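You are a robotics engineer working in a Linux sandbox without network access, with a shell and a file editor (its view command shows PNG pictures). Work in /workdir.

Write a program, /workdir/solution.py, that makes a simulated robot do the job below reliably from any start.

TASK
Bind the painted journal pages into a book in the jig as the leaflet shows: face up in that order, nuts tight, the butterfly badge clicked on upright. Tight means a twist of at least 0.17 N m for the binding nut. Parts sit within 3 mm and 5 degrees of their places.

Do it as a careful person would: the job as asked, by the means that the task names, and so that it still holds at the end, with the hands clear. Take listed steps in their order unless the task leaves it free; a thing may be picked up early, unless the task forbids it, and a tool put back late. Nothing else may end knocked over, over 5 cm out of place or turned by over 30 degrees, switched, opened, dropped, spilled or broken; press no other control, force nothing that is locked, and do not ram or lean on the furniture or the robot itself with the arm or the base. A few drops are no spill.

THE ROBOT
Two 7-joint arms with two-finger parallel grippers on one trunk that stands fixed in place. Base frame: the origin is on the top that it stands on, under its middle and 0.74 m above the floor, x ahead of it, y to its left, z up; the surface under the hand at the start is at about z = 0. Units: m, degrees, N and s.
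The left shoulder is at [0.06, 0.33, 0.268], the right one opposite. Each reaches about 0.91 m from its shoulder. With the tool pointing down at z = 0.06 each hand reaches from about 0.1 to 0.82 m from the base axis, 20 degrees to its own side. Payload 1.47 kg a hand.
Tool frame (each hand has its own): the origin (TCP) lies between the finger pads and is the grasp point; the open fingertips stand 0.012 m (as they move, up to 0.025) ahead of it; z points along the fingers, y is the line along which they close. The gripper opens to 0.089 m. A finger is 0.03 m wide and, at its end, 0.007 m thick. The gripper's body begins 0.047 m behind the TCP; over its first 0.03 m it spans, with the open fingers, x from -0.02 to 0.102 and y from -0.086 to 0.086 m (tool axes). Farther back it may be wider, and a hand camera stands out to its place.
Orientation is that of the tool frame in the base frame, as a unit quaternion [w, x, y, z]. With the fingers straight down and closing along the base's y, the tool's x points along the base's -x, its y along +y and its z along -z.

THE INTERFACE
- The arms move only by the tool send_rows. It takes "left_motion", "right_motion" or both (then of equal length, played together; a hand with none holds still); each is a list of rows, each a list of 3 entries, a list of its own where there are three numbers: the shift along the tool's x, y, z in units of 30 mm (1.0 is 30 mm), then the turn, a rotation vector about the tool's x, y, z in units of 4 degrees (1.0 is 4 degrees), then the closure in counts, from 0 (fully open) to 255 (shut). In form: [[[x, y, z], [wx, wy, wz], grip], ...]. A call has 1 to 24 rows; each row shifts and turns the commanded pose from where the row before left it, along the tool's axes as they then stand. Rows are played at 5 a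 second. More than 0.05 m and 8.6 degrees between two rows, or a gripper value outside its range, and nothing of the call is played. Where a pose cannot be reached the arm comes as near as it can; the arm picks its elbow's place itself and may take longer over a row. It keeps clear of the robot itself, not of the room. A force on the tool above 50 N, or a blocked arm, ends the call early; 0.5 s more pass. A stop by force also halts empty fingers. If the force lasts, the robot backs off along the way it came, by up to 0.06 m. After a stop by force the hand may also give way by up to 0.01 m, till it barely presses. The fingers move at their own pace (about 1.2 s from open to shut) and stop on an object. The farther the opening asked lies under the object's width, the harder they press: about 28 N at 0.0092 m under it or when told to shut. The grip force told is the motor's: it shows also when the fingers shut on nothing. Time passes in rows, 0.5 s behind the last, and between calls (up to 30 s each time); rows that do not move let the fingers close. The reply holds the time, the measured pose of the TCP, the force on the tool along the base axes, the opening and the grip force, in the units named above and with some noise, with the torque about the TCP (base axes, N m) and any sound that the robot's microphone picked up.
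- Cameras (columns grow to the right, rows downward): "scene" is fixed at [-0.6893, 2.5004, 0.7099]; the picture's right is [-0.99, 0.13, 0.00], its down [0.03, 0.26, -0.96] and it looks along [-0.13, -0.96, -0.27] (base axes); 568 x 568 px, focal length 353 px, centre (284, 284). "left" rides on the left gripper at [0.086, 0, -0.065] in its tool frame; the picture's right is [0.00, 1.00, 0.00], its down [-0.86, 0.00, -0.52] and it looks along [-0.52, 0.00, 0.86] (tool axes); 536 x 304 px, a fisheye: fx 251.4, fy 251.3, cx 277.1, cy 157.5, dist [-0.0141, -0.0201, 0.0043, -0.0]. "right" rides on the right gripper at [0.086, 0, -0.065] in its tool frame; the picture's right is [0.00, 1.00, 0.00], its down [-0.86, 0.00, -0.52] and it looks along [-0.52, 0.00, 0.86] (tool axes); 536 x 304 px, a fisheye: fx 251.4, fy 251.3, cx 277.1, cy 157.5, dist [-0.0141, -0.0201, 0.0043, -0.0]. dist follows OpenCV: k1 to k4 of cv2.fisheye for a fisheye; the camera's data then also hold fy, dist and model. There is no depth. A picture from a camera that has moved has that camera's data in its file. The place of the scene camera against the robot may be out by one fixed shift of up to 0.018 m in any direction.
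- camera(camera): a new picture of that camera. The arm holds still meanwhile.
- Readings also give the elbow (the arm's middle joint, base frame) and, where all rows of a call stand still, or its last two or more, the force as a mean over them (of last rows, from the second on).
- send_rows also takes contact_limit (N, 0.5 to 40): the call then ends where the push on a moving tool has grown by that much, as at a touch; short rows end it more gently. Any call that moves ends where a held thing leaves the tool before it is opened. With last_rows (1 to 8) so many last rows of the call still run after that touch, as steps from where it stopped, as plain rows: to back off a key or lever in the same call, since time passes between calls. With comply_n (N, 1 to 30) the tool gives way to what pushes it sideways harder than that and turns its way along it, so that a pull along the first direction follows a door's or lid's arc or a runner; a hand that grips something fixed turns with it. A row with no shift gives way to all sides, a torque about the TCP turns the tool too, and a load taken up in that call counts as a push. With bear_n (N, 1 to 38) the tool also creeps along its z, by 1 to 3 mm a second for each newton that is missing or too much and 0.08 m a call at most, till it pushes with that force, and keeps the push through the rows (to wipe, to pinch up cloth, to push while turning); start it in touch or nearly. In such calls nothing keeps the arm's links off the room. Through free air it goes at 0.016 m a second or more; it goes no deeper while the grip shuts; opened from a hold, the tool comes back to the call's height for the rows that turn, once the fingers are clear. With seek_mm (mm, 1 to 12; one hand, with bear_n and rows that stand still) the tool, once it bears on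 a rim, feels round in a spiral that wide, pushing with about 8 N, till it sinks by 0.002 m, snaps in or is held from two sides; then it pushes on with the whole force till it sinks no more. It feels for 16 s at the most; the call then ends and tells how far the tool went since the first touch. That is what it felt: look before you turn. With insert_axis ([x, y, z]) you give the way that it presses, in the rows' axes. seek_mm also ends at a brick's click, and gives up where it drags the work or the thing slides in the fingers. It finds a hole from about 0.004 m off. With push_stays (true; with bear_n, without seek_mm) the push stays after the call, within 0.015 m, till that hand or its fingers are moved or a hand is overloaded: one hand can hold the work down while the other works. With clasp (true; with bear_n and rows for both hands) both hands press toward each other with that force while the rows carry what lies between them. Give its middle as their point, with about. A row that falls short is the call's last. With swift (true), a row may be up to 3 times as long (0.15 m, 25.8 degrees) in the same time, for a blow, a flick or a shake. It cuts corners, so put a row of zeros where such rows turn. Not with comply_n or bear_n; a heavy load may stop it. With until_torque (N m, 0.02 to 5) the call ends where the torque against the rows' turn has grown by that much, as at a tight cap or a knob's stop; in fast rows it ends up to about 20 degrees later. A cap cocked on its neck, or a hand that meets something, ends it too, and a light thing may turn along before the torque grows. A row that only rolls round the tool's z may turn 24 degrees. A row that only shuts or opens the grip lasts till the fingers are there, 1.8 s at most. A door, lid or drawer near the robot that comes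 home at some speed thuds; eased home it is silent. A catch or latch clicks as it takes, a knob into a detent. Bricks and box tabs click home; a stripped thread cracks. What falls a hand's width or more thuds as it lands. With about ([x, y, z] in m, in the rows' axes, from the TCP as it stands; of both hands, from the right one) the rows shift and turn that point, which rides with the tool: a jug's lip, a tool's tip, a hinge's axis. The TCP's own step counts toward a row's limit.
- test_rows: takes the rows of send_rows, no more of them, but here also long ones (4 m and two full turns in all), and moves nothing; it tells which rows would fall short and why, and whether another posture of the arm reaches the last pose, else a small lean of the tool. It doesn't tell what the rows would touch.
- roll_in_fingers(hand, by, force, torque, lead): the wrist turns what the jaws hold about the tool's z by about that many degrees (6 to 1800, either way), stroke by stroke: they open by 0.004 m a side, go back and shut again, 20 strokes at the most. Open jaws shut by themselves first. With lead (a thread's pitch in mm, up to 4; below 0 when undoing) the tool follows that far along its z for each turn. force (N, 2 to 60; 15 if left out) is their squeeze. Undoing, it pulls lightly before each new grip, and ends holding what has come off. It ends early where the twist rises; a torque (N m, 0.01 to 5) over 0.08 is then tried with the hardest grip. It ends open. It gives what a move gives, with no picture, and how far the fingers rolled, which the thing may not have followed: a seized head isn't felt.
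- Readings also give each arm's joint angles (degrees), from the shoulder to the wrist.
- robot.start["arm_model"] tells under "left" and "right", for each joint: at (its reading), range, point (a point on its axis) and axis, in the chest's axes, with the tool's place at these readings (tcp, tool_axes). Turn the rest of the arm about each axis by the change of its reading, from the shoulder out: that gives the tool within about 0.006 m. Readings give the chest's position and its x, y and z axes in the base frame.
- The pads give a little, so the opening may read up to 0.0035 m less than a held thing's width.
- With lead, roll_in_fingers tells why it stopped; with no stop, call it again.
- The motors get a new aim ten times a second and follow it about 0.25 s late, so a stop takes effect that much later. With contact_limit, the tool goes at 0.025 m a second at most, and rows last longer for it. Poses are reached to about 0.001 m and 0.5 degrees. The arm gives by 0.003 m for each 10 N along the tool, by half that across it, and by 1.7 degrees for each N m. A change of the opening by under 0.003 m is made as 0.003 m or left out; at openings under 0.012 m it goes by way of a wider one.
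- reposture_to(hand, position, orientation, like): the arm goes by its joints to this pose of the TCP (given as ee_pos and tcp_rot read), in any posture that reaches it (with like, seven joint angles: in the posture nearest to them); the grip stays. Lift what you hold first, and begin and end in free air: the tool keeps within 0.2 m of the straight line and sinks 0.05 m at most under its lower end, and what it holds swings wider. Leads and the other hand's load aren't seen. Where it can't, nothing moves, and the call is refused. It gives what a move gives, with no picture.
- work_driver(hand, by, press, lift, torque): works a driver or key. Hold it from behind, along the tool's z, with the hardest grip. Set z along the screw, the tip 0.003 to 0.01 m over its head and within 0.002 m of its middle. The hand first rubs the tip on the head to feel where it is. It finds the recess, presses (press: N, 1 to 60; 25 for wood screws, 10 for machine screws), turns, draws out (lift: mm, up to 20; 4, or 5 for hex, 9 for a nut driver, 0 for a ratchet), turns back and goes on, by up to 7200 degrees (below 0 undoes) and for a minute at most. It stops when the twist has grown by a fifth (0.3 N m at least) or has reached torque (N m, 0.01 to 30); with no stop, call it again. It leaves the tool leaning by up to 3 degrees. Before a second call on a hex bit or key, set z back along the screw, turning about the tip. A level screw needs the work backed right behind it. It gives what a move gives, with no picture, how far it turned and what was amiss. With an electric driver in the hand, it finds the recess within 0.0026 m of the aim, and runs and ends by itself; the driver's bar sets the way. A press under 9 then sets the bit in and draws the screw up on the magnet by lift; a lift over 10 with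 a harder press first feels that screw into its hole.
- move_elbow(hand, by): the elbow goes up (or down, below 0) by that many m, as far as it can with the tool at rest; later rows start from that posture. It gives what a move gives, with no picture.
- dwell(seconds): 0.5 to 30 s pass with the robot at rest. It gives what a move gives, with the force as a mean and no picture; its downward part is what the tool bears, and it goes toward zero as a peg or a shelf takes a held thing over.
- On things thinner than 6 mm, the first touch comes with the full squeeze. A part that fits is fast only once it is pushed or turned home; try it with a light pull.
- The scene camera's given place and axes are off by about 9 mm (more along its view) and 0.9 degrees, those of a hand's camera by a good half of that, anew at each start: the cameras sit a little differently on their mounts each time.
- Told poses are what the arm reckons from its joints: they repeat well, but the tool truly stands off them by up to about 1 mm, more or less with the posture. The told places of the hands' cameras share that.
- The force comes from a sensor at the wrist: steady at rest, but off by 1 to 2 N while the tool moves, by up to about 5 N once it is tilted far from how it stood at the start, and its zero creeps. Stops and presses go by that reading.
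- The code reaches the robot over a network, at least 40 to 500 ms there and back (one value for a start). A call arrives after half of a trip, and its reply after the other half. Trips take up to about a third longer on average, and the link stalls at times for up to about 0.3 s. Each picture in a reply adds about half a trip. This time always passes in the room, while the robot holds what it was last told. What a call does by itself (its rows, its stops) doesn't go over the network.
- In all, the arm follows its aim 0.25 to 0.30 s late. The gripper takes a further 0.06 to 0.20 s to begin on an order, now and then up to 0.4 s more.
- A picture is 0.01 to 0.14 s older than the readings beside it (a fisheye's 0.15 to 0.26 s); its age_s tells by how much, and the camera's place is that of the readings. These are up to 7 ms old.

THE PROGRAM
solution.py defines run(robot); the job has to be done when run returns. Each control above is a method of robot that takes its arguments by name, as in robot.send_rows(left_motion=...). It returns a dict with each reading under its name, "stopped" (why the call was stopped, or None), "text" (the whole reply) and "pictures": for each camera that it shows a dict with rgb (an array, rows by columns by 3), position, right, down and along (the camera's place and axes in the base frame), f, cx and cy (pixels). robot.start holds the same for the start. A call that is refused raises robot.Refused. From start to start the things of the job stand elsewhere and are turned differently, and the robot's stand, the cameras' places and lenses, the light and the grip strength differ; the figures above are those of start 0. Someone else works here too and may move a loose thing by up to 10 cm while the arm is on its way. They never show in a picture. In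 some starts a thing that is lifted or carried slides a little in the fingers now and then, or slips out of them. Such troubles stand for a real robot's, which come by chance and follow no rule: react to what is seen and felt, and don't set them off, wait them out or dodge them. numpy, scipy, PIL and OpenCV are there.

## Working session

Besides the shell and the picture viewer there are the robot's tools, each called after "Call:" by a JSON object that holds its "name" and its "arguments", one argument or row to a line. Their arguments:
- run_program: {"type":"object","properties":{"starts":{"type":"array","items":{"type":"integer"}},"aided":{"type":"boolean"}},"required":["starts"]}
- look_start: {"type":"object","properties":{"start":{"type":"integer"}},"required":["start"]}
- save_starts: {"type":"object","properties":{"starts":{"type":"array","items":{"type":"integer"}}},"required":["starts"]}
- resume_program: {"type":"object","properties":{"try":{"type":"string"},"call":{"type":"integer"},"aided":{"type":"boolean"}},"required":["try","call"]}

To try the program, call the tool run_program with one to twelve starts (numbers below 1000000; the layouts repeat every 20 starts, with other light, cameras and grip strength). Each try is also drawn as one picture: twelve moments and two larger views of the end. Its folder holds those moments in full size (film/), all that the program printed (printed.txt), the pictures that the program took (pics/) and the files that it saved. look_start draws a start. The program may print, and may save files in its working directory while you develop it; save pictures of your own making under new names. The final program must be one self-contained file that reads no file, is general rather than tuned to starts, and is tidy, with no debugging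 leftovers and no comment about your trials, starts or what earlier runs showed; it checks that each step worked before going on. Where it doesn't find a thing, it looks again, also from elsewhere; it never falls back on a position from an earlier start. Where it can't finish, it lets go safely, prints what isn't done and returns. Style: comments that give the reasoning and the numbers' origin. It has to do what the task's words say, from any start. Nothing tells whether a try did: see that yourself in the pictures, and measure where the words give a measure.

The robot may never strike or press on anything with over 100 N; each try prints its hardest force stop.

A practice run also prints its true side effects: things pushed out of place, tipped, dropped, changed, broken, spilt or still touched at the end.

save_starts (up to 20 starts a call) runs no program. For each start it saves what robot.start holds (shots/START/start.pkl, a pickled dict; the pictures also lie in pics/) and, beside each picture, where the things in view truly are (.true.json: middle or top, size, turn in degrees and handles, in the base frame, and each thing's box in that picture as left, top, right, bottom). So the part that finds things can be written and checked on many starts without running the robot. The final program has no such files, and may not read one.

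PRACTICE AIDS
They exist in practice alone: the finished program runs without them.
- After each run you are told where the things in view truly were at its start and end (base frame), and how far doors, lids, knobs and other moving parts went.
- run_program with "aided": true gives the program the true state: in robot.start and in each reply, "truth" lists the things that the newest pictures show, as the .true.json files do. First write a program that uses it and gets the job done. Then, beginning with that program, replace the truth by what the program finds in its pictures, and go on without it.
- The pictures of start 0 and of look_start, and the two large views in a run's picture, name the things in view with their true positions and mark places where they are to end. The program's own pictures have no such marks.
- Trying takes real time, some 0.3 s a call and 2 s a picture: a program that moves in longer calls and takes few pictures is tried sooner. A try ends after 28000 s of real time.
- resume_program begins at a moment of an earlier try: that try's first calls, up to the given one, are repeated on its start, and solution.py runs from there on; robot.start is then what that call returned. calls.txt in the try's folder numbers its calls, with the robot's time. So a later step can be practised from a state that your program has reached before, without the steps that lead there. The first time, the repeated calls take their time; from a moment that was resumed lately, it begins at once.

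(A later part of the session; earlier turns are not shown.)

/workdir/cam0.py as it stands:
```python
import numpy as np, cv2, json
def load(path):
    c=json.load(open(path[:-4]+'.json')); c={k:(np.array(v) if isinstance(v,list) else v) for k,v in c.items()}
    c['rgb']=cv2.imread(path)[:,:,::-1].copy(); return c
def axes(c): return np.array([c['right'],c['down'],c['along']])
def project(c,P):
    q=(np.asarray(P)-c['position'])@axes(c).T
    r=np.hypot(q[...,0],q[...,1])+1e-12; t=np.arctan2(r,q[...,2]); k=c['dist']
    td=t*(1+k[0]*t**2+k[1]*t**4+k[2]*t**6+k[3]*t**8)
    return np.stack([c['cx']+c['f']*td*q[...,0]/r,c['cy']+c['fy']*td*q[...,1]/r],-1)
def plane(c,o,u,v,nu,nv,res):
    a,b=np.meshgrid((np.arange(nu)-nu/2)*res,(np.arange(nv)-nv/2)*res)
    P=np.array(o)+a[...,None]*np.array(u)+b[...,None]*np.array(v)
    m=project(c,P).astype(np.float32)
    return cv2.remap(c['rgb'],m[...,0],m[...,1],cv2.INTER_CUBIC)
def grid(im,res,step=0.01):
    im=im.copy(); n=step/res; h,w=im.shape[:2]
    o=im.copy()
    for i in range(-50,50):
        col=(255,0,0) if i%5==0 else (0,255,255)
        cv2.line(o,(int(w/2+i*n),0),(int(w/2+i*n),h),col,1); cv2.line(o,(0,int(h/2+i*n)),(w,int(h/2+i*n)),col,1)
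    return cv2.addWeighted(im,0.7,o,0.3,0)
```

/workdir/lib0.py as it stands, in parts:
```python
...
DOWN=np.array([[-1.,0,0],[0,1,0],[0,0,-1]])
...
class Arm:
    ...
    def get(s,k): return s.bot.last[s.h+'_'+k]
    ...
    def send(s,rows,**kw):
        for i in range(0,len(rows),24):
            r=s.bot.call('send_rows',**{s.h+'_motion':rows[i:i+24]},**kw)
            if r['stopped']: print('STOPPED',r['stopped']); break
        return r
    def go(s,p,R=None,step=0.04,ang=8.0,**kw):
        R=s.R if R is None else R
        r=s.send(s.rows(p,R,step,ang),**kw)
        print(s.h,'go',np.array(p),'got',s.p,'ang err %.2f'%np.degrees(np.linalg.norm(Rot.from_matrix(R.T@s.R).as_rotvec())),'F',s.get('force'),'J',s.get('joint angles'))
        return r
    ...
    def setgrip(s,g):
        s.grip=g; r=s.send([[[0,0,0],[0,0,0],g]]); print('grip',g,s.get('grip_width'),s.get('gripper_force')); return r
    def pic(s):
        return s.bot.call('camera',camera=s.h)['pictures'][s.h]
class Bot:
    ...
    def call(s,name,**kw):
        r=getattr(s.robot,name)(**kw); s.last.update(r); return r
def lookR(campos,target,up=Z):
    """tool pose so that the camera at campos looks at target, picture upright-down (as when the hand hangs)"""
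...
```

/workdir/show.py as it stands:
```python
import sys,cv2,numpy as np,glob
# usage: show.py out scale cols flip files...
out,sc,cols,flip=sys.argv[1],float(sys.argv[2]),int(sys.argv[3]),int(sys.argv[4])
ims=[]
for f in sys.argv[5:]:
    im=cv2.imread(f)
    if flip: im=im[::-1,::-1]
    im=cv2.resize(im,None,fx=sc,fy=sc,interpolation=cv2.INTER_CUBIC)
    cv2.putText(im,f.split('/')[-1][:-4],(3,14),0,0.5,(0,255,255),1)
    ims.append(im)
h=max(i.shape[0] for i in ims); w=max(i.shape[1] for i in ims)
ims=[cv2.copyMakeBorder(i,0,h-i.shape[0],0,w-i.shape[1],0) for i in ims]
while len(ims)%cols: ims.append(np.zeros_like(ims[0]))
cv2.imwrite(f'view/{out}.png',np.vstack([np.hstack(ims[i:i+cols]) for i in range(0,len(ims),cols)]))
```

View /workdir/view/a.png

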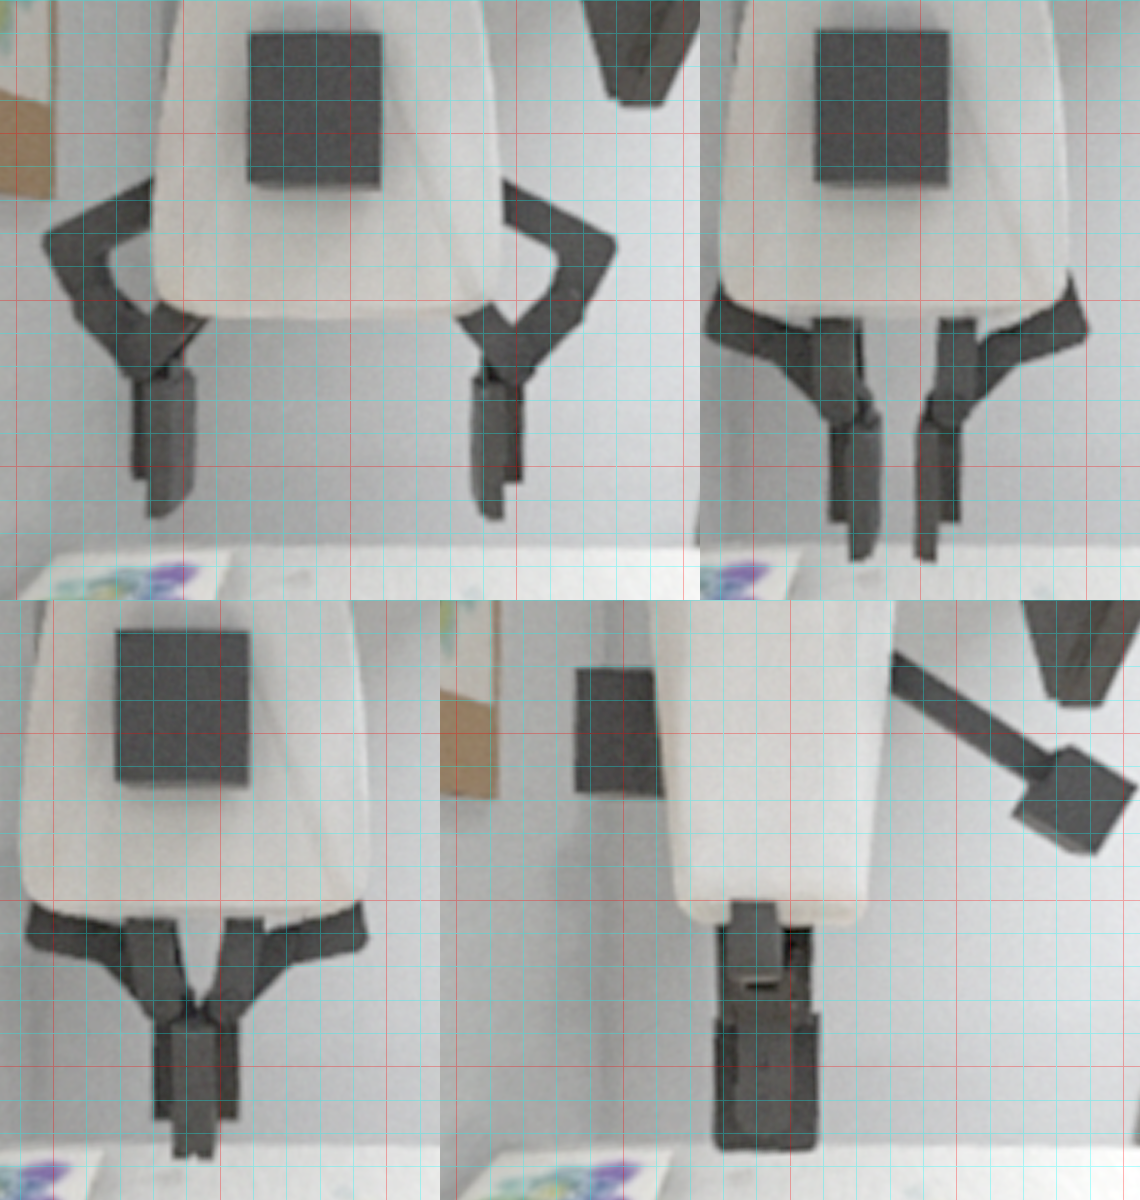

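```bash
cd /workdir; cat > m1.py <<'E'
from cam0 import *
P='runs/004_start0/pics/';Q='runs/003_start0/pics/'
def g(im): return (255*(im/255.)**0.7).astype(np.uint8)
A=[]
c=load(P+'034_left.png'); A.append(grid(g(plane(c,[0.286,-0.0175,0.045],[-1,0,0],[0,0,-1],1200,400,0.0001)),0.0001,0.005))
c=load(P+'021_left.png'); A.append(grid(g(plane(c,[0.253,0.235,0.02],[1,0,0],[0,0,-1],1200,200,0.00015)),0.00015,0.01))
c=load(P+'028_left.png'); A.append(grid(g(plane(c,[0.379,0.11,0.02],[0,-1,0],[0,0,-1],1200,200,0.00015)),0.00015,0.01))
c=load(Q+'027_right.png'); A.append(grid(g(plane(c,[0.266,-0.24,0.024],[1,0,0],[0,-1,0],1200,250,0.000125)),0.000125,0.005))
c=load(Q+'027_right.png'); A.append(grid(g(plane(c,[0.253,-0.3525,0.0315],[1,0,0],[0,-1,0],1200,250,0.000125)),0.000125,0.005))
c=load(Q+'025_right.png'); A.append(grid(g(plane(c,[0.253,-0.3525,0.0315],[1,0,0],[0,-1,0],1200,250,0.000125)),0.000125,0.005))
cv2.imwrite('view/a.png',np.vstack(A)[:,:,::-1])
import pickle
T=[]
for s in range(20):
    d=pickle.load(open(f'shots/{s}/start.pkl','rb'))
    lf=[t for cc in('left','right') for t in json.load(open(f'shots/{s}/pics/000_{cc}.true.json'))['things'] if t['name']=='binding leaflet'][0]
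    t=np.radians(70)
    ims=[plane(d['pictures'][k],[lf['centre'][0]-0.045,lf['centre'][1],0.135],[0,-1,0],[-np.cos(t),0,-np.sin(t)],200,140,0.0022) for k in('left','right')]
    T.append(np.hstack([cv2.normalize(i,None,0,255,cv2.NORM_MINMAX) for i in ims]))
cv2.imwrite('view/b.png',np.vstack([np.hstack(T[i:i+4]) for i in range(0,20,4)])[:,:,::-1])
E
python3 m1.py
```

```text
(no output)
```

View /workdir/view/a.png

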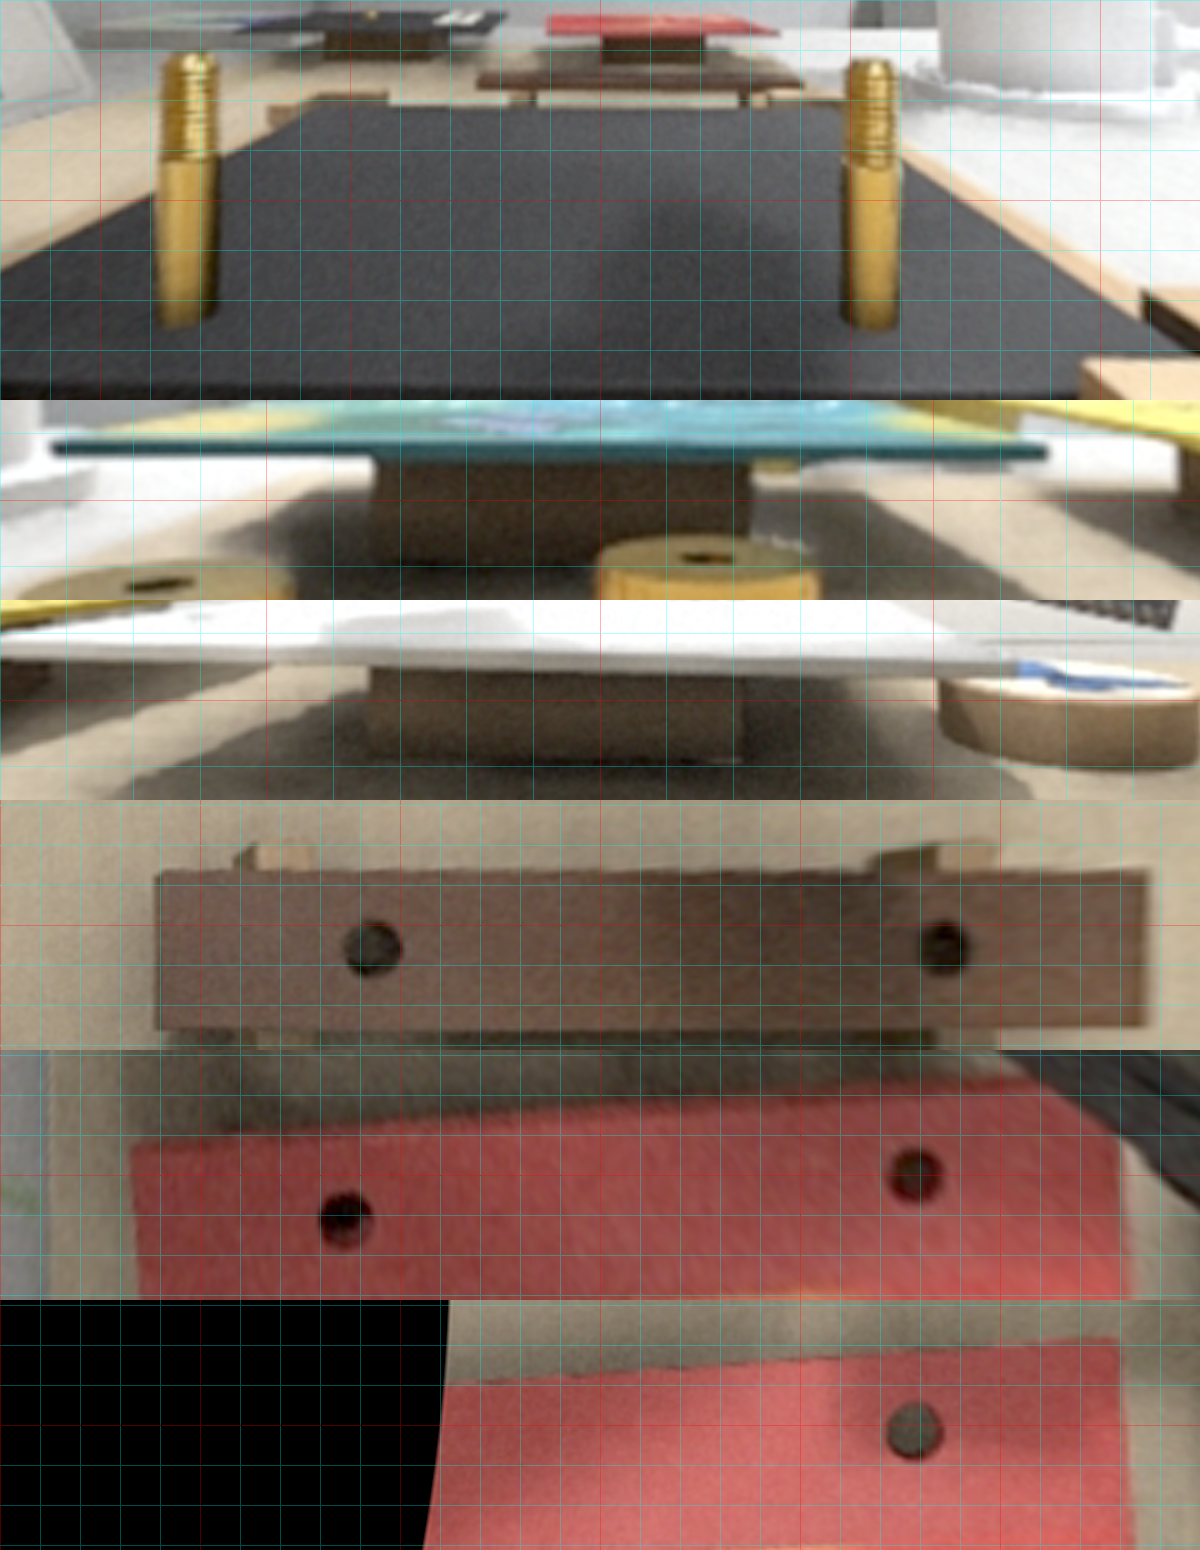

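View /workdir/view/b.png

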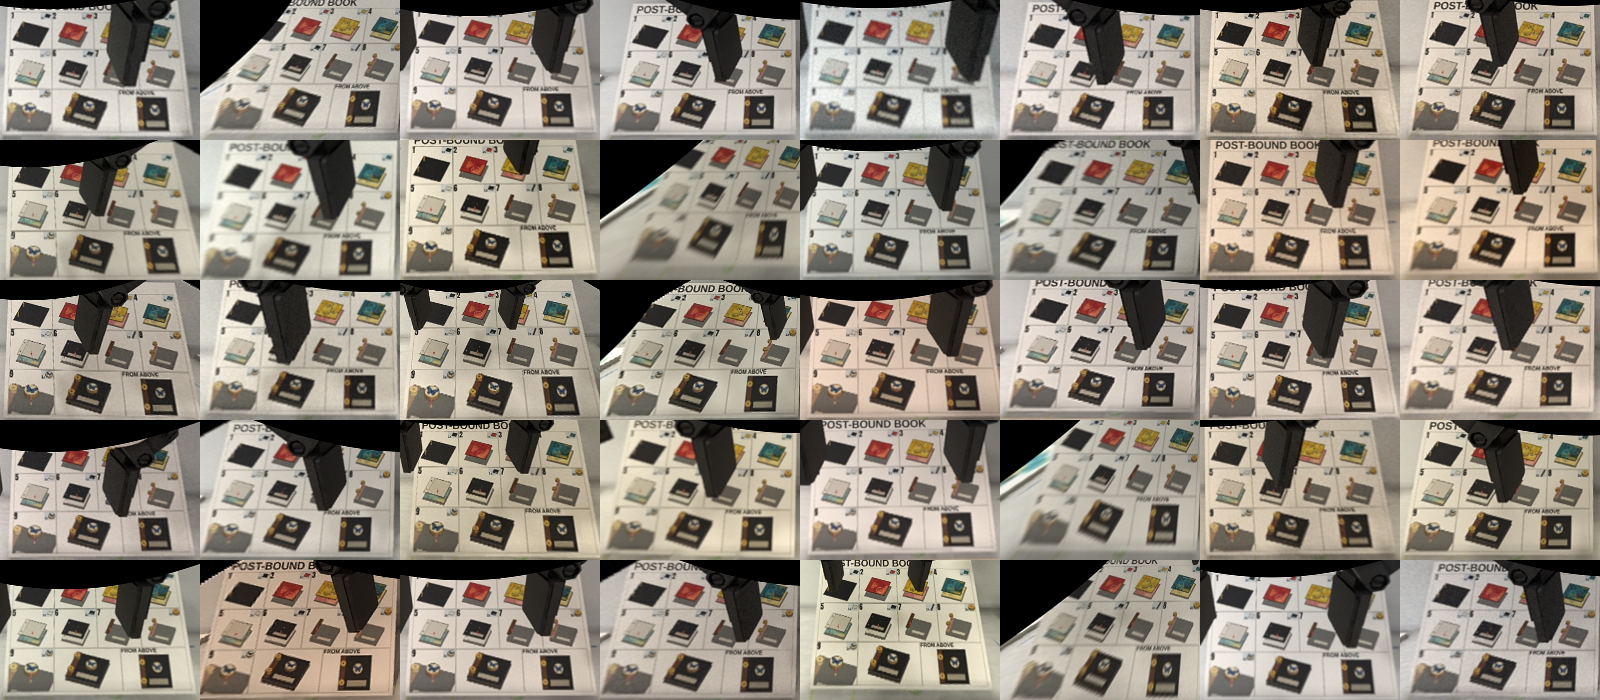

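```bash
cd /workdir
cat > kin0.py <<'E'
import numpy as np, pickle
from scipy.spatial.transform import Rotation as Rot
np.set_printoptions(precision=3, suppress=True, linewidth=160)
def rot(axis,deg):
    a=np.array(axis,float); return Rot.from_rotvec(a/np.linalg.norm(a)*np.radians(deg)).as_matrix()
X,Y,Z=np.eye(3)
def rodr(a,t):
    K=np.array([[0,-a[2],a[1]],[a[2],0,-a[0]],[-a[1],a[0],0]]); return np.eye(3)+np.sin(t)*K+(1-np.cos(t))*K@K
class Kin:
    def __init__(s,start,hand):
        m=start['arm_model'][hand]; c=np.array([0,0,start['chest position'][2]])
        s.at=np.array(m['at']); s.rng=np.array(m['range']); s.pt=np.array(m['point'])+c
        s.ax=np.array(m['axis']); s.ax/=np.linalg.norm(s.ax,axis=1)[:,None]
        s.tcp=np.array(m['tcp'])+c; s.R0=Rot.from_matrix(np.array(m['tool_axes']).T).as_matrix()
    def fk(s,q):
        R=np.eye(3); t=np.zeros(3); P=[];A=[]
        for i in range(7):
            P.append(R@s.pt[i]+t); A.append(R@s.ax[i])
            r=rodr(s.ax[i],np.radians(q[i]-s.at[i])); t=t+R@(s.pt[i]-r@s.pt[i]); R=R@r
        return R@s.tcp+t,R@s.R0,np.array(P),np.array(A)
    def ik(s,p,R,q,it=60):
        q=np.array(q,float)
        for _ in range(it):
            t,Q,P,A=s.fk(q)
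            e=np.r_[p-t,0.2*Rot.from_matrix(R@Q.T).as_rotvec()]
            if np.linalg.norm(e)<1e-4: return q
            J=np.vstack([np.cross(A,t-P).T,0.2*A.T])
            d=np.degrees(J.T@np.linalg.solve(J@J.T+1e-4*np.eye(6),e))
            d*=min(1,25/np.abs(d).max())
            q=np.clip(q+d,s.rng[:,0],s.rng[:,1])
        return None
    def margin(s,q): return np.minimum(q-s.rng[:,0],s.rng[:,1]-q).min()
def side(theta,yaw=0,up=1,head=90):
    """tool pointing along heading (deg, 90=+y), dipped by theta, y up (up=1) or down; yaw turns it in the page plane"""
    z=X; y=up*Z; R=np.array([np.cross(y,z),y,z]).T
    return rot(Z,head)@rot(Y,theta)@rot(Z,yaw)@R
if __name__=='__main__':
    st=pickle.load(open('shots/0/start.pkl','rb'))
    K=Kin(st,'right'); rng=np.random.default_rng(0)
    print(K.fk([-58.2,-44.6,67.8,163.9,55.1,52.4,140.7])[0], K.fk([0]*7)[2:], K.fk([0]*7)[:2])
    def best(p,R,n=40):
        S=[]
        for i in range(n):
            q=K.ik(np.array(p),R,rng.uniform(K.rng[:,0],K.rng[:,1])*0.8)
            if q is not None:
                t,Q,P,A=K.fk(q)
                if P[3][2]>0.2: S.append((K.margin(q),q,P))
        S.sort(key=lambda a:-a[0])
        for m,q,P in S[:3]: print('    m=%.0f'%m,q.round(0),'elbow',P[3],'wrist',P[5])
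    for J in ([.236,-.02],[.236,-.12],[.286,.08]):
        for up in (1,-1):
            for yaw in (0,30):
                print('place',J,up,yaw); best([J[0],J[1]-0.07,0.07],side(12,yaw,up))
E
python3 kin0.py
```

```text
[ 0.33  -0.329  0.07 ] (array([[ 0.06 , -0.33 ,  0.268],
       [ 0.06 , -0.33 ,  0.268],
       [ 0.06 , -0.33 ,  0.561],
       [ 0.113, -0.33 ,  0.561],
       [ 0.035, -0.33 ,  0.903],
       [ 0.035, -0.33 ,  0.903],
       [-0.041, -0.33 ,  1.   ]]), array([[ 0.,  0.,  1.],
       [-0.,  1.,  0.],
       [-0., -0.,  1.],
       [-0.,  1.,  0.],
       [-0., -0.,  1.],
       [-0.,  1.,  0.],
       [-0., -0.,  1.]])) (array([-0.041, -0.33 ,  1.15 ]), array([[-1., -0., -0.],
       [ 0., -1., -0.],
       [-0., -0.,  1.]]))
place [0.236, -0.02] 1 0
    m=22 [ -48.   65.   21.  159. -103.  -43. -124.] elbow [ 0.266 -0.528  0.35 ] wrist [ 0.194 -0.345  0.059]
    m=12 [-57.  25.  56. 169.  88.  57.  87.] elbow [ 0.179 -0.435  0.52 ] wrist [ 0.24  -0.316  0.196]
    m=12 [-26.  15.  29. 169.  93.  71.  87.] elbow [ 0.18  -0.361  0.539] wrist [ 0.24  -0.316  0.196]
place [0.236, -0.02] 1 30
    m=34 [ 76.  56. -65. 147.  85. 128.  94.] elbow [ 0.167 -0.094  0.415] wrist [ 0.355 -0.286  0.189]
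    m=34 [ 69.  44. -58. 147.  81. 116.  95.] elbow [ 0.184 -0.137  0.457] wrist [ 0.354 -0.286  0.189]
    m=33 [ 58.  35. -48. 148.  77. 106.  97.] elbow [ 0.198 -0.184  0.488] wrist [ 0.352 -0.288  0.189]
place [0.236, -0.02] -1 0
    m=24 [ -58.   69.   26.  157. -112.  -33.   63.] elbow [ 0.233 -0.565  0.327] wrist [ 0.202 -0.345  0.055]
    m=21 [-16.  58.   5. 160. -90. -69.  52.] elbow [ 0.326 -0.402  0.381] wrist [ 0.189 -0.344  0.063]
    m=13 [  0.  57.  -4. 160. -86. -82.  52.] elbow [ 0.335 -0.331  0.382] wrist [ 0.19  -0.344  0.062]
place [0.236, -0.02] -1 30
    m=38 [ -26.   62.   26.  129. -135.  -57.  107.] elbow [ 0.323 -0.431  0.364] wrist [ 0.378 -0.304  0.041]
    m=36 [ -22.   61.   23.  130. -132.  -59.  104.] elbow [ 0.326 -0.417  0.37 ] wrist [ 0.375 -0.306  0.04 ]
    m=34 [-110.  -47.  120.  147.   82.  119.  -85.] elbow [ 0.181 -0.128  0.45 ] wrist [ 0.354 -0.286  0.189]
place [0.236, -0.12] 1 0
    m=17 [ 51.  44. -66. 164.  79. 116.  79.] elbow [ 0.236 -0.191  0.464] wrist [ 0.251 -0.416  0.194]
    m=15 [  4.  16. -27. 166.  68.  85.  87.] elbow [ 0.189 -0.346  0.536] wrist [ 0.24  -0.416  0.196]
    m=15 [-17.  14.  -8. 166.  65.  80.  89.] elbow [ 0.176 -0.374  0.539] wrist [ 0.238 -0.416  0.196]
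place [0.236, -0.12] 1 30
    m=37 [ 64.  74. -70. 142.  69. 141.  72.] elbow [ 0.229 -0.093  0.333] wrist [ 0.38  -0.373  0.183]
    m=37 [-131.  -45.  123.  144.   62.  115.   84.] elbow [ 0.243 -0.186  0.454] wrist [ 0.366 -0.38   0.188]
    m=36 [-136.  -41.  127.  145.   60.  110.   87.] elbow [ 0.243 -0.209  0.47 ] wrist [ 0.363 -0.381  0.188]
place [0.236, -0.12] -1 0
    m=31 [ -55.   57.   12.  150. -130.  -53.   78.] elbow [ 0.227 -0.547  0.385] wrist [ 0.22  -0.447  0.049]
    m=31 [ -70.   62.   25.  147. -144.  -44.   94.] elbow [ 0.177 -0.587  0.363] wrist [ 0.241 -0.447  0.047]
    m=15 [ 16.  19. -38. 166.  70.  89. -95.] elbow [ 0.198 -0.325  0.532] wrist [ 0.242 -0.416  0.195]
place [0.236, -0.12] -1 30
    m=36 [ 44.  40. -52. 145.  60. 110. -93.] elbow [ 0.242 -0.212  0.471] wrist [ 0.363 -0.381  0.188]
    m=36 [ 40.  37. -49. 145.  59. 107. -91.] elbow [ 0.242 -0.229  0.481] wrist [ 0.361 -0.382  0.189]
    m=34 [  65.   76.  -71.  141.   69.  144. -109.] elbow [ 0.226 -0.089  0.322] wrist [ 0.381 -0.372  0.182]
place [0.286, 0.08] 1 0
    m=31 [-56.  79.  72. 150. 108.   8.  63.] elbow [ 0.265 -0.542  0.31 ] wrist [ 0.321 -0.217  0.187]
    m=31 [ -16.   61.   27.  150.  -73.  -58. -123.] elbow [ 0.335 -0.383  0.369] wrist [ 0.244 -0.245  0.059]
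    m=29 [-49.  59.  69. 152. 106.  26.  75.] elbow [ 0.268 -0.497  0.401] wrist [ 0.306 -0.216  0.193]
place [0.286, 0.08] 1 30
    m=45 [ 49.  33. -27. 136.  86.  95. 110.] elbow [ 0.208 -0.196  0.489] wrist [ 0.387 -0.197  0.187]
    m=45 [ 37.  30. -15. 136.  83.  89. 110.] elbow [ 0.222 -0.226  0.495] wrist [ 0.387 -0.197  0.187]
    m=45 [ 37.  30. -15. 136.  83.  89. 110.] elbow [ 0.222 -0.226  0.495] wrist [ 0.387 -0.197  0.187]
place [0.286, 0.08] -1 0
    m=29 [ -52.   65.   70.  152.  106.   20. -108.] elbow [ 0.269 -0.514  0.374] wrist [ 0.31  -0.216  0.192]
    m=27 [ 141.  -41. -119.  154.  108.   44.  -98.] elbow [ 0.253 -0.426  0.473] wrist [ 0.296 -0.216  0.195]
    m=27 [-44.  79.  42. 154. -72. -30.  40.] elbow [ 0.295 -0.512  0.287] wrist [ 0.228 -0.242  0.073]
place [0.286, 0.08] -1 30
    m=45 [ 68.  42. -47. 136.  94. 109. -70.] elbow [ 0.177 -0.137  0.462] wrist [ 0.387 -0.196  0.187]
    m=45 [ 40.  31. -18. 136.  84.  90. -70.] elbow [ 0.218 -0.219  0.494] wrist [ 0.387 -0.197  0.187]
    m=45 [ 39.  31. -17. 136.  83.  90. -70.] elbow [ 0.22  -0.222  0.495] wrist [ 0.387 -0.197  0.187]
```

```bash
cd /workdir; cat >> lib0.py <<'E'
from kin0 import Kin, side
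def path_rows(arm,poses,p0=None,R0=None):
    """poses: list of (p,R,grip), one row each"""
    p0=arm.p if p0 is None else p0; R0=arm.R if R0 is None else R0
    out=[]
    for p,R,g in poses:
        out.append([(R0.T@(p-p0)/0.03).tolist(),(np.degrees(Rot.from_matrix(R0.T@R).as_rotvec())/4).tolist(),g]); p0,R0=p,R
    arm.grip=poses[-1][2]
    return out
def truth(b,name):
    return [t for t in b.last['truth'] if name in t['name']]
E
cat > solution.py <<'E'
import sys; sys.path.insert(0,'/workdir')
from lib0 import *
def run(robot):
    b=Bot(robot); L=b.L; A=b.Rt
    A.go([0.35,-0.35,0.2],DOWN)
    def rep(t): print(t,A.p,Rot.from_matrix(DOWN.T@A.R).as_rotvec(degrees=True))
    for i in range(3): A.send([[[0,0,0],[0,0,0],0]]); rep('zero')
    for i in range(8): A.send([[[0.01,0,0],[0,0,0],0]]); rep('x-0.3')
    for i in range(8): A.send([[[-0.01,0,0],[0,0,0],0]]); rep('x+0.3')
    for i in range(3):
        A.send([[[1,0,0],[0,0,0],0]]); rep('x-30'); b.call('dwell',seconds=1); rep('dw')
        A.send([[[-1,0,0],[0,0,0],0]]); rep('x+30'); A.send([[[0,0,0],[0,0,0],0]]); rep('zero')
    for g in (40,80,120,160,180,200,210,220,230,240,250): A.setgrip(g)
    print(b.call('test_rows',right_motion=[[[5,0,0],[0,0,0],0],[[0,5,0],[0,0,0],0]]))
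E
```

```text
(no output)
```

Call:
{"name": "run_program", "arguments": {
  "starts": [0],
  "aided": true
}}

```text
start 0: the program ran to its end; ended at 44 s after 44 calls; force stops 0; side effects: none; picture: runs/005_start0/film.png
truly, at the start (base frame, m): red painted page middle [0.253, -0.405, 0.03], turned -86.0 degrees; yellow butterfly page middle [0.409, 0.265, 0.03], turned -93.0 degrees; teal painted page middle [0.253, 0.265, 0.03], turned -88.0 degrees; white intention page middle [0.409, 0.11, 0.03], turned -95.0 degrees; front cover middle [0.409, -0.405, 0.033], turned -87.0 degrees; spine strip middle [0.266, -0.24, 0.022], turned -90.0 degrees; binding nut middle [0.219, 0.174, 0.015], turned -76.0 degrees; binding nut middle [0.273, 0.188, 0.015], turned -111.0 degrees; butterfly badge middle [0.395, 0.022, 0.015], turned -145.0 degrees; small blue canvas middle [0.591, -0.58, 0.009], turned -86.0 degrees; back cover middle [0.286, -0.07, 0.044], turned -90.0 degrees; binding board middle [0.331, -0.07, 0.018], turned -90.0 degrees; binding leaflet middle [0.598, -0.07, 0.133], turned -90.0 degrees
truly, at the end (base frame, m): red painted page middle [0.253, -0.405, 0.03], turned -86.0 degrees; yellow butterfly page middle [0.409, 0.265, 0.03], turned -93.0 degrees; teal painted page middle [0.253, 0.265, 0.03], turned -88.0 degrees; white intention page middle [0.409, 0.11, 0.03], turned -95.0 degrees; front cover middle [0.409, -0.405, 0.033], turned -87.0 degrees; spine strip middle [0.266, -0.24, 0.022], turned -90.0 degrees; binding nut middle [0.219, 0.174, 0.015], turned -76.0 degrees; binding nut middle [0.273, 0.188, 0.015], turned -111.0 degrees; butterfly badge middle [0.395, 0.022, 0.015], turned -145.0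 degrees; back cover middle [0.286, -0.07, 0.044], turned -90.0 degrees; binding board middle [0.331, -0.07, 0.018], turned -90.0 degrees; small blue canvas middle [0.591, -0.58, 0.009], turned -86.0 degrees; binding leaflet middle [0.598, -0.07, 0.133], turned -90.0 degrees
0749 0.1
grip 80 0.0608 0.1
grip 120 0.0468 0.0
grip 160 0.0328 0.1
grip 180 0.0261 0.1
grip 200 0.0187 0.0
grip 210 0.016 0.0
grip 220 0.0121 0.0
grip 230 0.0082 0.0
grip 240 0.0059 0.0
grip 250 0.0016 0.0
{'stopped': None, 'text': "right hand would fall short: row 1, 2 (row 1: the arm would meet the robot's body; short by 0.03 m and 0.0 degrees; another posture of the arm reaches the last pose)", 'right hand would fall short': "row 1, 2 (row 1: the arm would meet the robot's body; short by 0.03 m and 0.0 degrees; another posture of the arm reaches the last pose)", 'truth': [{'name': 'red painted page', 'centre': [0.253, -0.405, 0.03], 'size': [0.125, 0.125, 0.002], 'yaw': -86.0, 'tilt': 0, 'foot_top_z': [0.029, 0.032]}, {'name': 'yellow butterfly page', 'centre': [0.409, 0.265, 0.03], 'size': [0.125, 0.125, 0.002], 'yaw': -93.0, 'tilt': 0, 'foot_top_z': [0.029, 0.032]}, {'name': 'teal painted page', 'centre': [0.253, 0.265, 0.03], 'size': [0.125, 0.125, 0.002], 'yaw': -88.0, 'tilt': 0, 'foot_top_z': [0.029, 0.032]}, {'name': 'white intention page', 'centre': [0.409, 0.11, 0.03], 'size': [0.125, 0.125, 0.002], 'yaw': -95.0, 'tilt': 0, 'foot_top_z': [0.029, 0.032]}, {'name': 'front cover', 'centre': [0.409, -0.405, 0.033], 'size': [0.131, 0.131, 0.007], 'yaw': -87.0, 'tilt': 0, 'foot_top_z': [0.029, 0.036]}, {'name': 'spine strip', 'centre': [0.266, -0.24, 0.022], 'size': [0.02, 0.125, 0.005], 'yaw': -90.0, 'tilt': 0, 'foot_top_z': [0.019, 0.024]}, {'name': 'binding nut', 'centre': [0.219, 0.174, 0.015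], 'size': [0.024, 0.024, 0.011], 'yaw': -76.0, 'tilt': 0, 'foot_top_z': [0.009, 0.02]}, {'name': 'binding nut', 'centre': [0.273, 0.188, 0.015], 'size': [0.024, 0.024, 0.011], 'yaw': -111.0, 'tilt': 0, 'foot_top_z': [0.009, 0.02]}, {'name': 'butterfly badge', 'centre': [0.395, 0.022, 0.015], 'size': [0.042, 0.042, 0.011], 'yaw': -145.0, 'tilt': 0, 'foot_top_z': [0.009, 0.02]}, {'name': 'back cover', 'centre': [0.286, -0.07, 0.044], 'size': [0.131, 0.131, 0.031], 'yaw': -90.0, 'tilt': 0, 'foot_top_z': [0.029, 0.06]}, {'name': 'binding board', 'centre': [0.331, -0.07, 0.018], 'size': [0.83, 0.31, 0.035], 'yaw': -90.0, 'tilt': 0, 'foot_top_z': [0.0, 0.035]}, {'name': 'small blue canvas', 'centre': [0.591, -0.58, 0.009], 'size': [0.15, 0.15, 0.017], 'yaw': -86.0, 'tilt': 0, 'foot_top_z': [0.0, 0.017]}, {'name': 'binding leaflet', 'centre': [0.598, -0.07, 0.133], 'size': [0.42, 0.193, 0.265], 'yaw': -90.0, 'tilt': 0, 'foot_top_z': [0.0, 0.265]}], 'pictures': {}}
```

```bash
cd /workdir; cat $(ls -d runs/* | tail -1)/printed.txt | cut -c1-900
```

```text
right go [ 0.35 -0.35  0.2 ] got [ 0.35  -0.351  0.199] ang err 0.26 F [-0.1, 0.2, -0.3] J [-60.4, -53.5, 47.3, 150.3, 37.6, 75.5, 141.6]
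zero [ 0.35  -0.351  0.2  ] [ 0.     0.    -0.115]
zero [ 0.35  -0.351  0.2  ] [ 0.     0.    -0.115]
zero [ 0.35  -0.351  0.2  ] [ 0.     0.    -0.115]
x-0.3 [ 0.35  -0.351  0.2  ] [ 0.     0.    -0.115]
x-0.3 [ 0.349 -0.35   0.2  ] [ 0.     0.    -0.115]
x-0.3 [ 0.349 -0.35   0.2  ] [ 0.     0.    -0.115]
x-0.3 [ 0.349 -0.35   0.2  ] [ 0.     0.    -0.115]
x-0.3 [ 0.348 -0.35   0.199] [ 0.     0.    -0.115]
x-0.3 [ 0.348 -0.35   0.2  ] [ 0.     0.    -0.115]
x-0.3 [ 0.348 -0.35   0.2  ] [ 0.     0.    -0.115]
x-0.3 [ 0.348 -0.35   0.2  ] [ 0.     0.    -0.115]
x+0.3 [ 0.348 -0.35   0.2  ] [ 0.     0.    -0.115]
x+0.3 [ 0.348 -0.35   0.2  ] [ 0.     0.    -0.115]
x+0.3 [ 0.348 -0.35   0.2  ] [ 0.     0.    -0.115]
x+0.3 [ 0.348 -0.35   0.2  ] [ 0.     0.    -0.115]
x+0.3 [ 0.349 -0.351  0.2  ] [ 0.     0.    -0.115]
x+0.3 [ 0.349 -0.351  0.2  ] [ 0.     0.    -0.115]
x+0.3 [ 0.349 -0.351  0.2  ] [ 0.     0.    -0.115]
x+0.3 [ 0.35 -0.35  0.2 ] [ 0.115  0.    -0.115]
x-30 [ 0.32  -0.349  0.2  ] [ 0.115 -0.229  0.   ]
dw [ 0.32  -0.349  0.2  ] [ 0.     0.    -0.115]
x+30 [ 0.35 -0.35  0.2 ] [ 0.     0.    -0.115]
zero [ 0.35 -0.35  0.2 ] [ 0.     0.    -0.115]
x-30 [ 0.32 -0.35  0.2 ] [ 0.115 -0.229 -0.115]
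dw [ 0.321 -0.35   0.2  ] [ 0.     0.    -0.115]
x+30 [ 0.35  -0.35   0.199] [ 0.     0.115 -0.115]
zero [ 0.349 -0.35   0.199] [ 0.     0.    -0.115]
x-30 [ 0.32  -0.35   0.199] [ 0.115 -0.229 -0.115]
dw [ 0.32  -0.35   0.199] [ 0.     0.    -0.115]
x+30 [ 0.351 -0.35   0.2  ] [ 0.     0.115 -0.115]
zero [ 0.35  -0.35   0.199] [ 0.     0.    -0.115]
grip 40 0.0749 0.1
grip 80 0.0608 0.1
grip 120 0.0468 0.0
grip 160 0.0328 0.1
grip 180 0.0261 0.1
grip 200 0.0187 0.0
grip 210 0.016 0.0
grip 220 0.0121 0.0
grip 230 0.0082 0.0
grip 240 0.0059 0.0
grip 250 0.0016 0.0
{'stopped': None, 'text': "right hand would fall short: row 1, 2 (row 1: the arm would meet the robot's body; short by 0.03 m and 0.0 degrees; another posture of the arm reaches the last pose)", 'right hand would fall short': "row 1, 2 (row 1: the arm would meet the robot's body; short by 0.03 m and 0.0 degrees; another posture of the arm reaches the last pose)", 'truth': [{'name': 'red painted page', 'centre': [0.253, -0.405, 0.03], 'size': [0.125, 0.125, 0.002], 'yaw': -86.0, 'tilt': 0, 'foot_top_z': [0.029, 0.032]}, {'name': 'yellow butterfly page', 'centre': [0.409, 0.265, 0.03], 'size': [0.125, 0.125, 0.002], 'yaw': -93.0, 'tilt': 0, 'foot_top_z': [0.029, 0.032]}, {'name': 'teal painted page', 'centre': [0.253, 0.265, 0.03], 'size': [0.125, 0.125, 0.002], 'yaw': -88.0, 'tilt': 0, 'foot_top_z': [0.029, 0.032]}, {'name': 'white intention page', 'centre': [0.409, 0.11, 0.03], 'size': [
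```

```bash
cd /workdir; python3 - <<'E'
s=open('lib0.py').read()
s+='''
np.set_printoptions(precision=4, suppress=True, linewidth=160)
def counts(w): return int(round(np.clip(255*(1-w/0.089),0,255)))
class Arm(Arm):
    def __init__(s,bot,hand):
        s.bot=bot; s.h=hand; s.grip=0; s.sync()
    def sync(s): s.cp=s.p; s.cR=s.R
    def line(s,p,R,step,ang,p0,R0,g):
        p=np.array(p,float); rv=Rot.from_matrix(R0.T@R).as_rotvec()
        n=max(1,int(np.ceil(max(np.linalg.norm(p-p0)/step,np.degrees(np.linalg.norm(rv))/ang))))
        return [(p0+(p-p0)*i/n,R0@Rot.from_rotvec(rv*i/n).as_matrix(),g) for i in range(1,n+1)]
    def play(s,poses,**kw):
        for i in range(0,len(poses),24):
            part=poses[i:i+24]
            r=s.bot.call('send_rows',**{s.h+'_motion':path_rows(s,part,s.cp,s.cR)},**kw)
            s.cp,s.cR=part[-1][:2]
            extra=[l for l in r['text'].split('\\n') if not l.startswith(('left_','right_','time','chest','left joints','right joints'))]
            if extra: print('   >>',extra)
            if r['stopped'] or np.linalg.norm(s.p-s.cp)>0.004 or 'bear_n' in kw:
                print('   resync',s.p-s.cp); s.sync()
            if r['stopped']: break
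        print(s.h,'at',s.p,'err',(s.p-poses[-1][0])*1000,'%.2f'%np.degrees(np.linalg.norm(Rot.from_matrix(poses[-1][1].T@s.R).as_rotvec())),'F',s.get('force'),'T',s.get('torque'),'w',s.get('grip_width'),s.get('gripper_force'),'J',np.round(s.get('joint angles')).astype(int))
        return r
    def go(s,p,R=None,step=0.04,ang=8.0,g=None,**kw):
        return s.play(s.line(p,s.cR if R is None else R,step,ang,s.cp,s.cR,s.grip if g is None else g),**kw)
    def rp(s,p,R,**kw):
        r=super().rp(p,R,**kw); s.cp=np.array(p,float); s.cR=R; return r
    def setgrip(s,g): return s.play([(s.cp,s.cR,g)])
def pinch(E,head,theta,yaw,g,d,c):
    R0=side(theta,0,1,head)
    return E-(-g/2+c)*R0[:,1]-(0.0245-d)*R0[:,2], side(theta,yaw,1,head), counts(g)
def tr(b,name):
    for t in truth(b,name): print('   TRUE',t['name'],t['centre'],t['yaw'],t['tilt'],t['foot_top_z'])
'''
open('lib0.py','w').write(s)
E
cat > solution.py <<'E'
import sys; sys.path.insert(0,'/workdir')
from lib0 import *
def run(robot):
    b=Bot(robot); L=b.L; A=b.Rt
    C=np.array([0.253,-0.405,0.029]); head=94; u=rot(Z,head)@X; v=rot(Z,head-90)@X
    yaw=15; off=0.02; d=0.015
    E=C-0.0625*u+off*v; piv=E+0.0915*u
    p,R,g=pinch(E,head,50,yaw,0.032,d,0.003)
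    p0,R0=lookR(np.array([0.40,-0.27,0.13]),E+[0,0.03,0.01]); L.go([0.42,-0.1,0.25],DOWN); L.go(p0+[0,0,0.1],rot(Z,-100)@DOWN);
    K=Kin(robot.start,'right')
    q=K.ik(p-0.05*R[:,2]+0.08*Z,R,[0,15,-30,150,60,80,90]); print(q)
    A.rp(p-0.05*R[:,2]+0.08*Z,R,like=q.tolist())
    A.go(p-0.04*R[:,2],R,g=g)
    A.go(p,R,step=0.005,contact_limit=4); A.pic(); tr(b,'red')
    L.go(p0,R0); L.pic()
    P=[]
    for s in np.linspace(0,1,13)[1:]:
        al=np.radians(20*s); Es=piv-0.0915*(u*np.cos(al)-Z*np.sin(al))
        P.append(pinch(Es,head,50-26*s,yaw,0.032-0.018*s,d,0.003*max(0,1-4*s)))
    A.play(P[:6]); L.pic(); tr(b,'red')
    A.play(P[6:]); L.pic(); tr(b,'red')
    A.setgrip(255); L.pic(); tr(b,'red')
    A.go(A.cp+0.03*Z,step=0.01); L.pic(); tr(b,'red')
    A.go(A.cp+0.0*Z,side(10,yaw,1,90)); L.pic(); A.pic(); tr(b,'red')
E
```

```text
(no output)
```

Call:
{"name": "run_program", "arguments": {
  "starts": [0],
  "aided": true
}}

```text
start 0: the program ran to its end; ended at 21 s after 19 calls; force stops 0; side effects: bind red is still touched; picture: runs/006_start0/film.png
truly, at the start (base frame, m): red painted page middle [0.253, -0.405, 0.03], turned -86.0 degrees; yellow butterfly page middle [0.409, 0.265, 0.03], turned -93.0 degrees; teal painted page middle [0.253, 0.265, 0.03], turned -88.0 degrees; white intention page middle [0.409, 0.11, 0.03], turned -95.0 degrees; front cover middle [0.409, -0.405, 0.033], turned -87.0 degrees; spine strip middle [0.266, -0.24, 0.022], turned -90.0 degrees; binding nut middle [0.219, 0.174, 0.015], turned -76.0 degrees; binding nut middle [0.273, 0.188, 0.015], turned -111.0 degrees; butterfly badge middle [0.395, 0.022, 0.015], turned -145.0 degrees; small blue canvas middle [0.591, -0.58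, 0.009], turned -86.0 degrees; back cover middle [0.286, -0.07, 0.044], turned -90.0 degrees; binding board middle [0.331, -0.07, 0.018], turned -90.0 degrees; binding leaflet middle [0.598, -0.07, 0.133], turned -90.0 degrees
truly, at the end (base frame, m): red painted page middle [0.255, -0.382, 0.088], turned -90.0 degrees; yellow butterfly page middle [0.409, 0.265, 0.03], turned -93.0 degrees; teal painted page middle [0.253, 0.265, 0.03], turned -88.0 degrees; white intention page middle [0.409, 0.11, 0.03], turned -95.0 degrees; front cover middle [0.409, -0.405, 0.033], turned -87.0 degrees; spine strip middle [0.266, -0.24, 0.022], turned -90.0 degrees; back cover middle [0.286, -0.07, 0.044], turned -90.0 degrees; binding board middle [0.331, -0.07, 0.018], turned -90.0 degrees; small blue canvas middle [0.591, -0.58, 0.009], turned -86.0 degrees; binding leaflet middle [0.598, -0.07, 0.133], turned -90.0 degrees
0.1] T [0.04, 0.01, 0.01] w 0.0889 0.1 J [  43   17    8   92   -3   72 -128]
   >> ['left hand out of reach, approached as far as the arm can: row 10 (row 10: joint 7 at its end (1 is at the shoulder); short by 0.009 m and 3.0 degrees)']
   resync [0.0224 0.0686 0.0062]
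left at [ 0.3583 -0.288   0.2327] err [22.3509 68.6371  6.2363] 26.42 F [0.3, -0.1, -0.3] T [0.01, 0.02, 0.0] w 0.0889 0.0 J [  49   69   84   28  -74  106 -176]
[ -2.7115   4.2617 -43.3071 127.3284  13.8292  90.91   118.4814]
right rp [ 0.2921 -0.4922  0.1616] got [ 0.292  -0.4918  0.1617] J [-3.9, 4.2, -42.1, 127.3, 13.8, 91.0, 118.4]
right at [ 0.2883 -0.4859  0.0737] err [-0.8023  0.2626 -0.5313] 0.22 F [0.1, 0.2, 0.2] T [-0.02, -0.04, -0.02] w 0.032 0.0 J [ -6  16 -40 132  21  79 110]
right at [ 0.2772 -0.4617  0.0447] err [0.1576 0.4099 0.0663] 0.08 F [0.2, -0.4, 0.6] T [0.02, -0.08, -0.05] w 0.032 0.0 J [ -4  17 -38 138  23  73 109]
   TRUE red painted page [0.253, -0.405, 0.03] -86.0 0 [0.029, 0.032]
   >> ['left hand out of reach, approached as far as the arm can: row 2 (row 2: joint 7 at its end (1 is at the shoulder); short by 0.009 m and 4.0 degrees)']
   resync [0.0179 0.057  0.0873]
left at [ 0.3538 -0.2996  0.2138] err [17.8509 57.0371 87.3363] 51.64 F [-0.3, -0.4, -0.2] T [0.06, -0.06, 0.02] w 0.0889 0.1 J [  36   79  106   50  -90  103 -175]
right at [ 0.2775 -0.4646  0.0597] err [ 0.2394  0.6305 -0.0904] 0.32 F [-0.1, -0.2, -0.3] T [0.04, -0.04, -0.07] w 0.023 0.1 J [-12  25 -36 129  27  87 100]
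   TRUE red painted page [0.251, -0.397, 0.033] -85.0 7 [0.024, 0.042]
right at [ 0.2774 -0.4665  0.0702] err [ 0.0671 -0.2347 -0.3537] 0.18 F [-0.2, 0.4, -0.3] T [-0.01, -0.06, -0.07] w 0.0152 0.0 J [-19  35 -32 120  28 101  94]
   TRUE red painted page [0.25, -0.39, 0.035] -86.0 19 [0.013, 0.058]
right at [ 0.2773 -0.4665  0.07  ] err [-0.0329 -0.2347 -0.5537] 0.16 F [-0.1, 0.1, -0.1] T [-0.03, -0.07, -0.07] w 0.0023 24.6 J [-19  35 -33 120  28 101  94]
   TRUE red painted page [0.25, -0.389, 0.037] -86.0 22 [0.013, 0.062]
right at [ 0.2771 -0.4663  0.1007] err [-0.2329 -0.0347  0.1463] 0.16 F [-0.1, -0.1, -0.4] T [-0.02, -0.06, -0.09] w 0.0023 24.8 J [-18  30 -34 120  26 104  96]
   TRUE red painted page [0.25, -0.389, 0.068] -86.0 22 [0.043, 0.093]
right at [ 0.2768 -0.4666  0.1007] err [-0.5329 -0.3347  0.1463] 0.22 F [-0.4, -0.1, -0.3] T [-0.04, -0.08, -0.14] w 0.0023 24.2 J [-26  41 -30 113  30 116  90]
   TRUE red painted page [0.255, -0.382, 0.088] -90.0 8 [0.077, 0.098]
```

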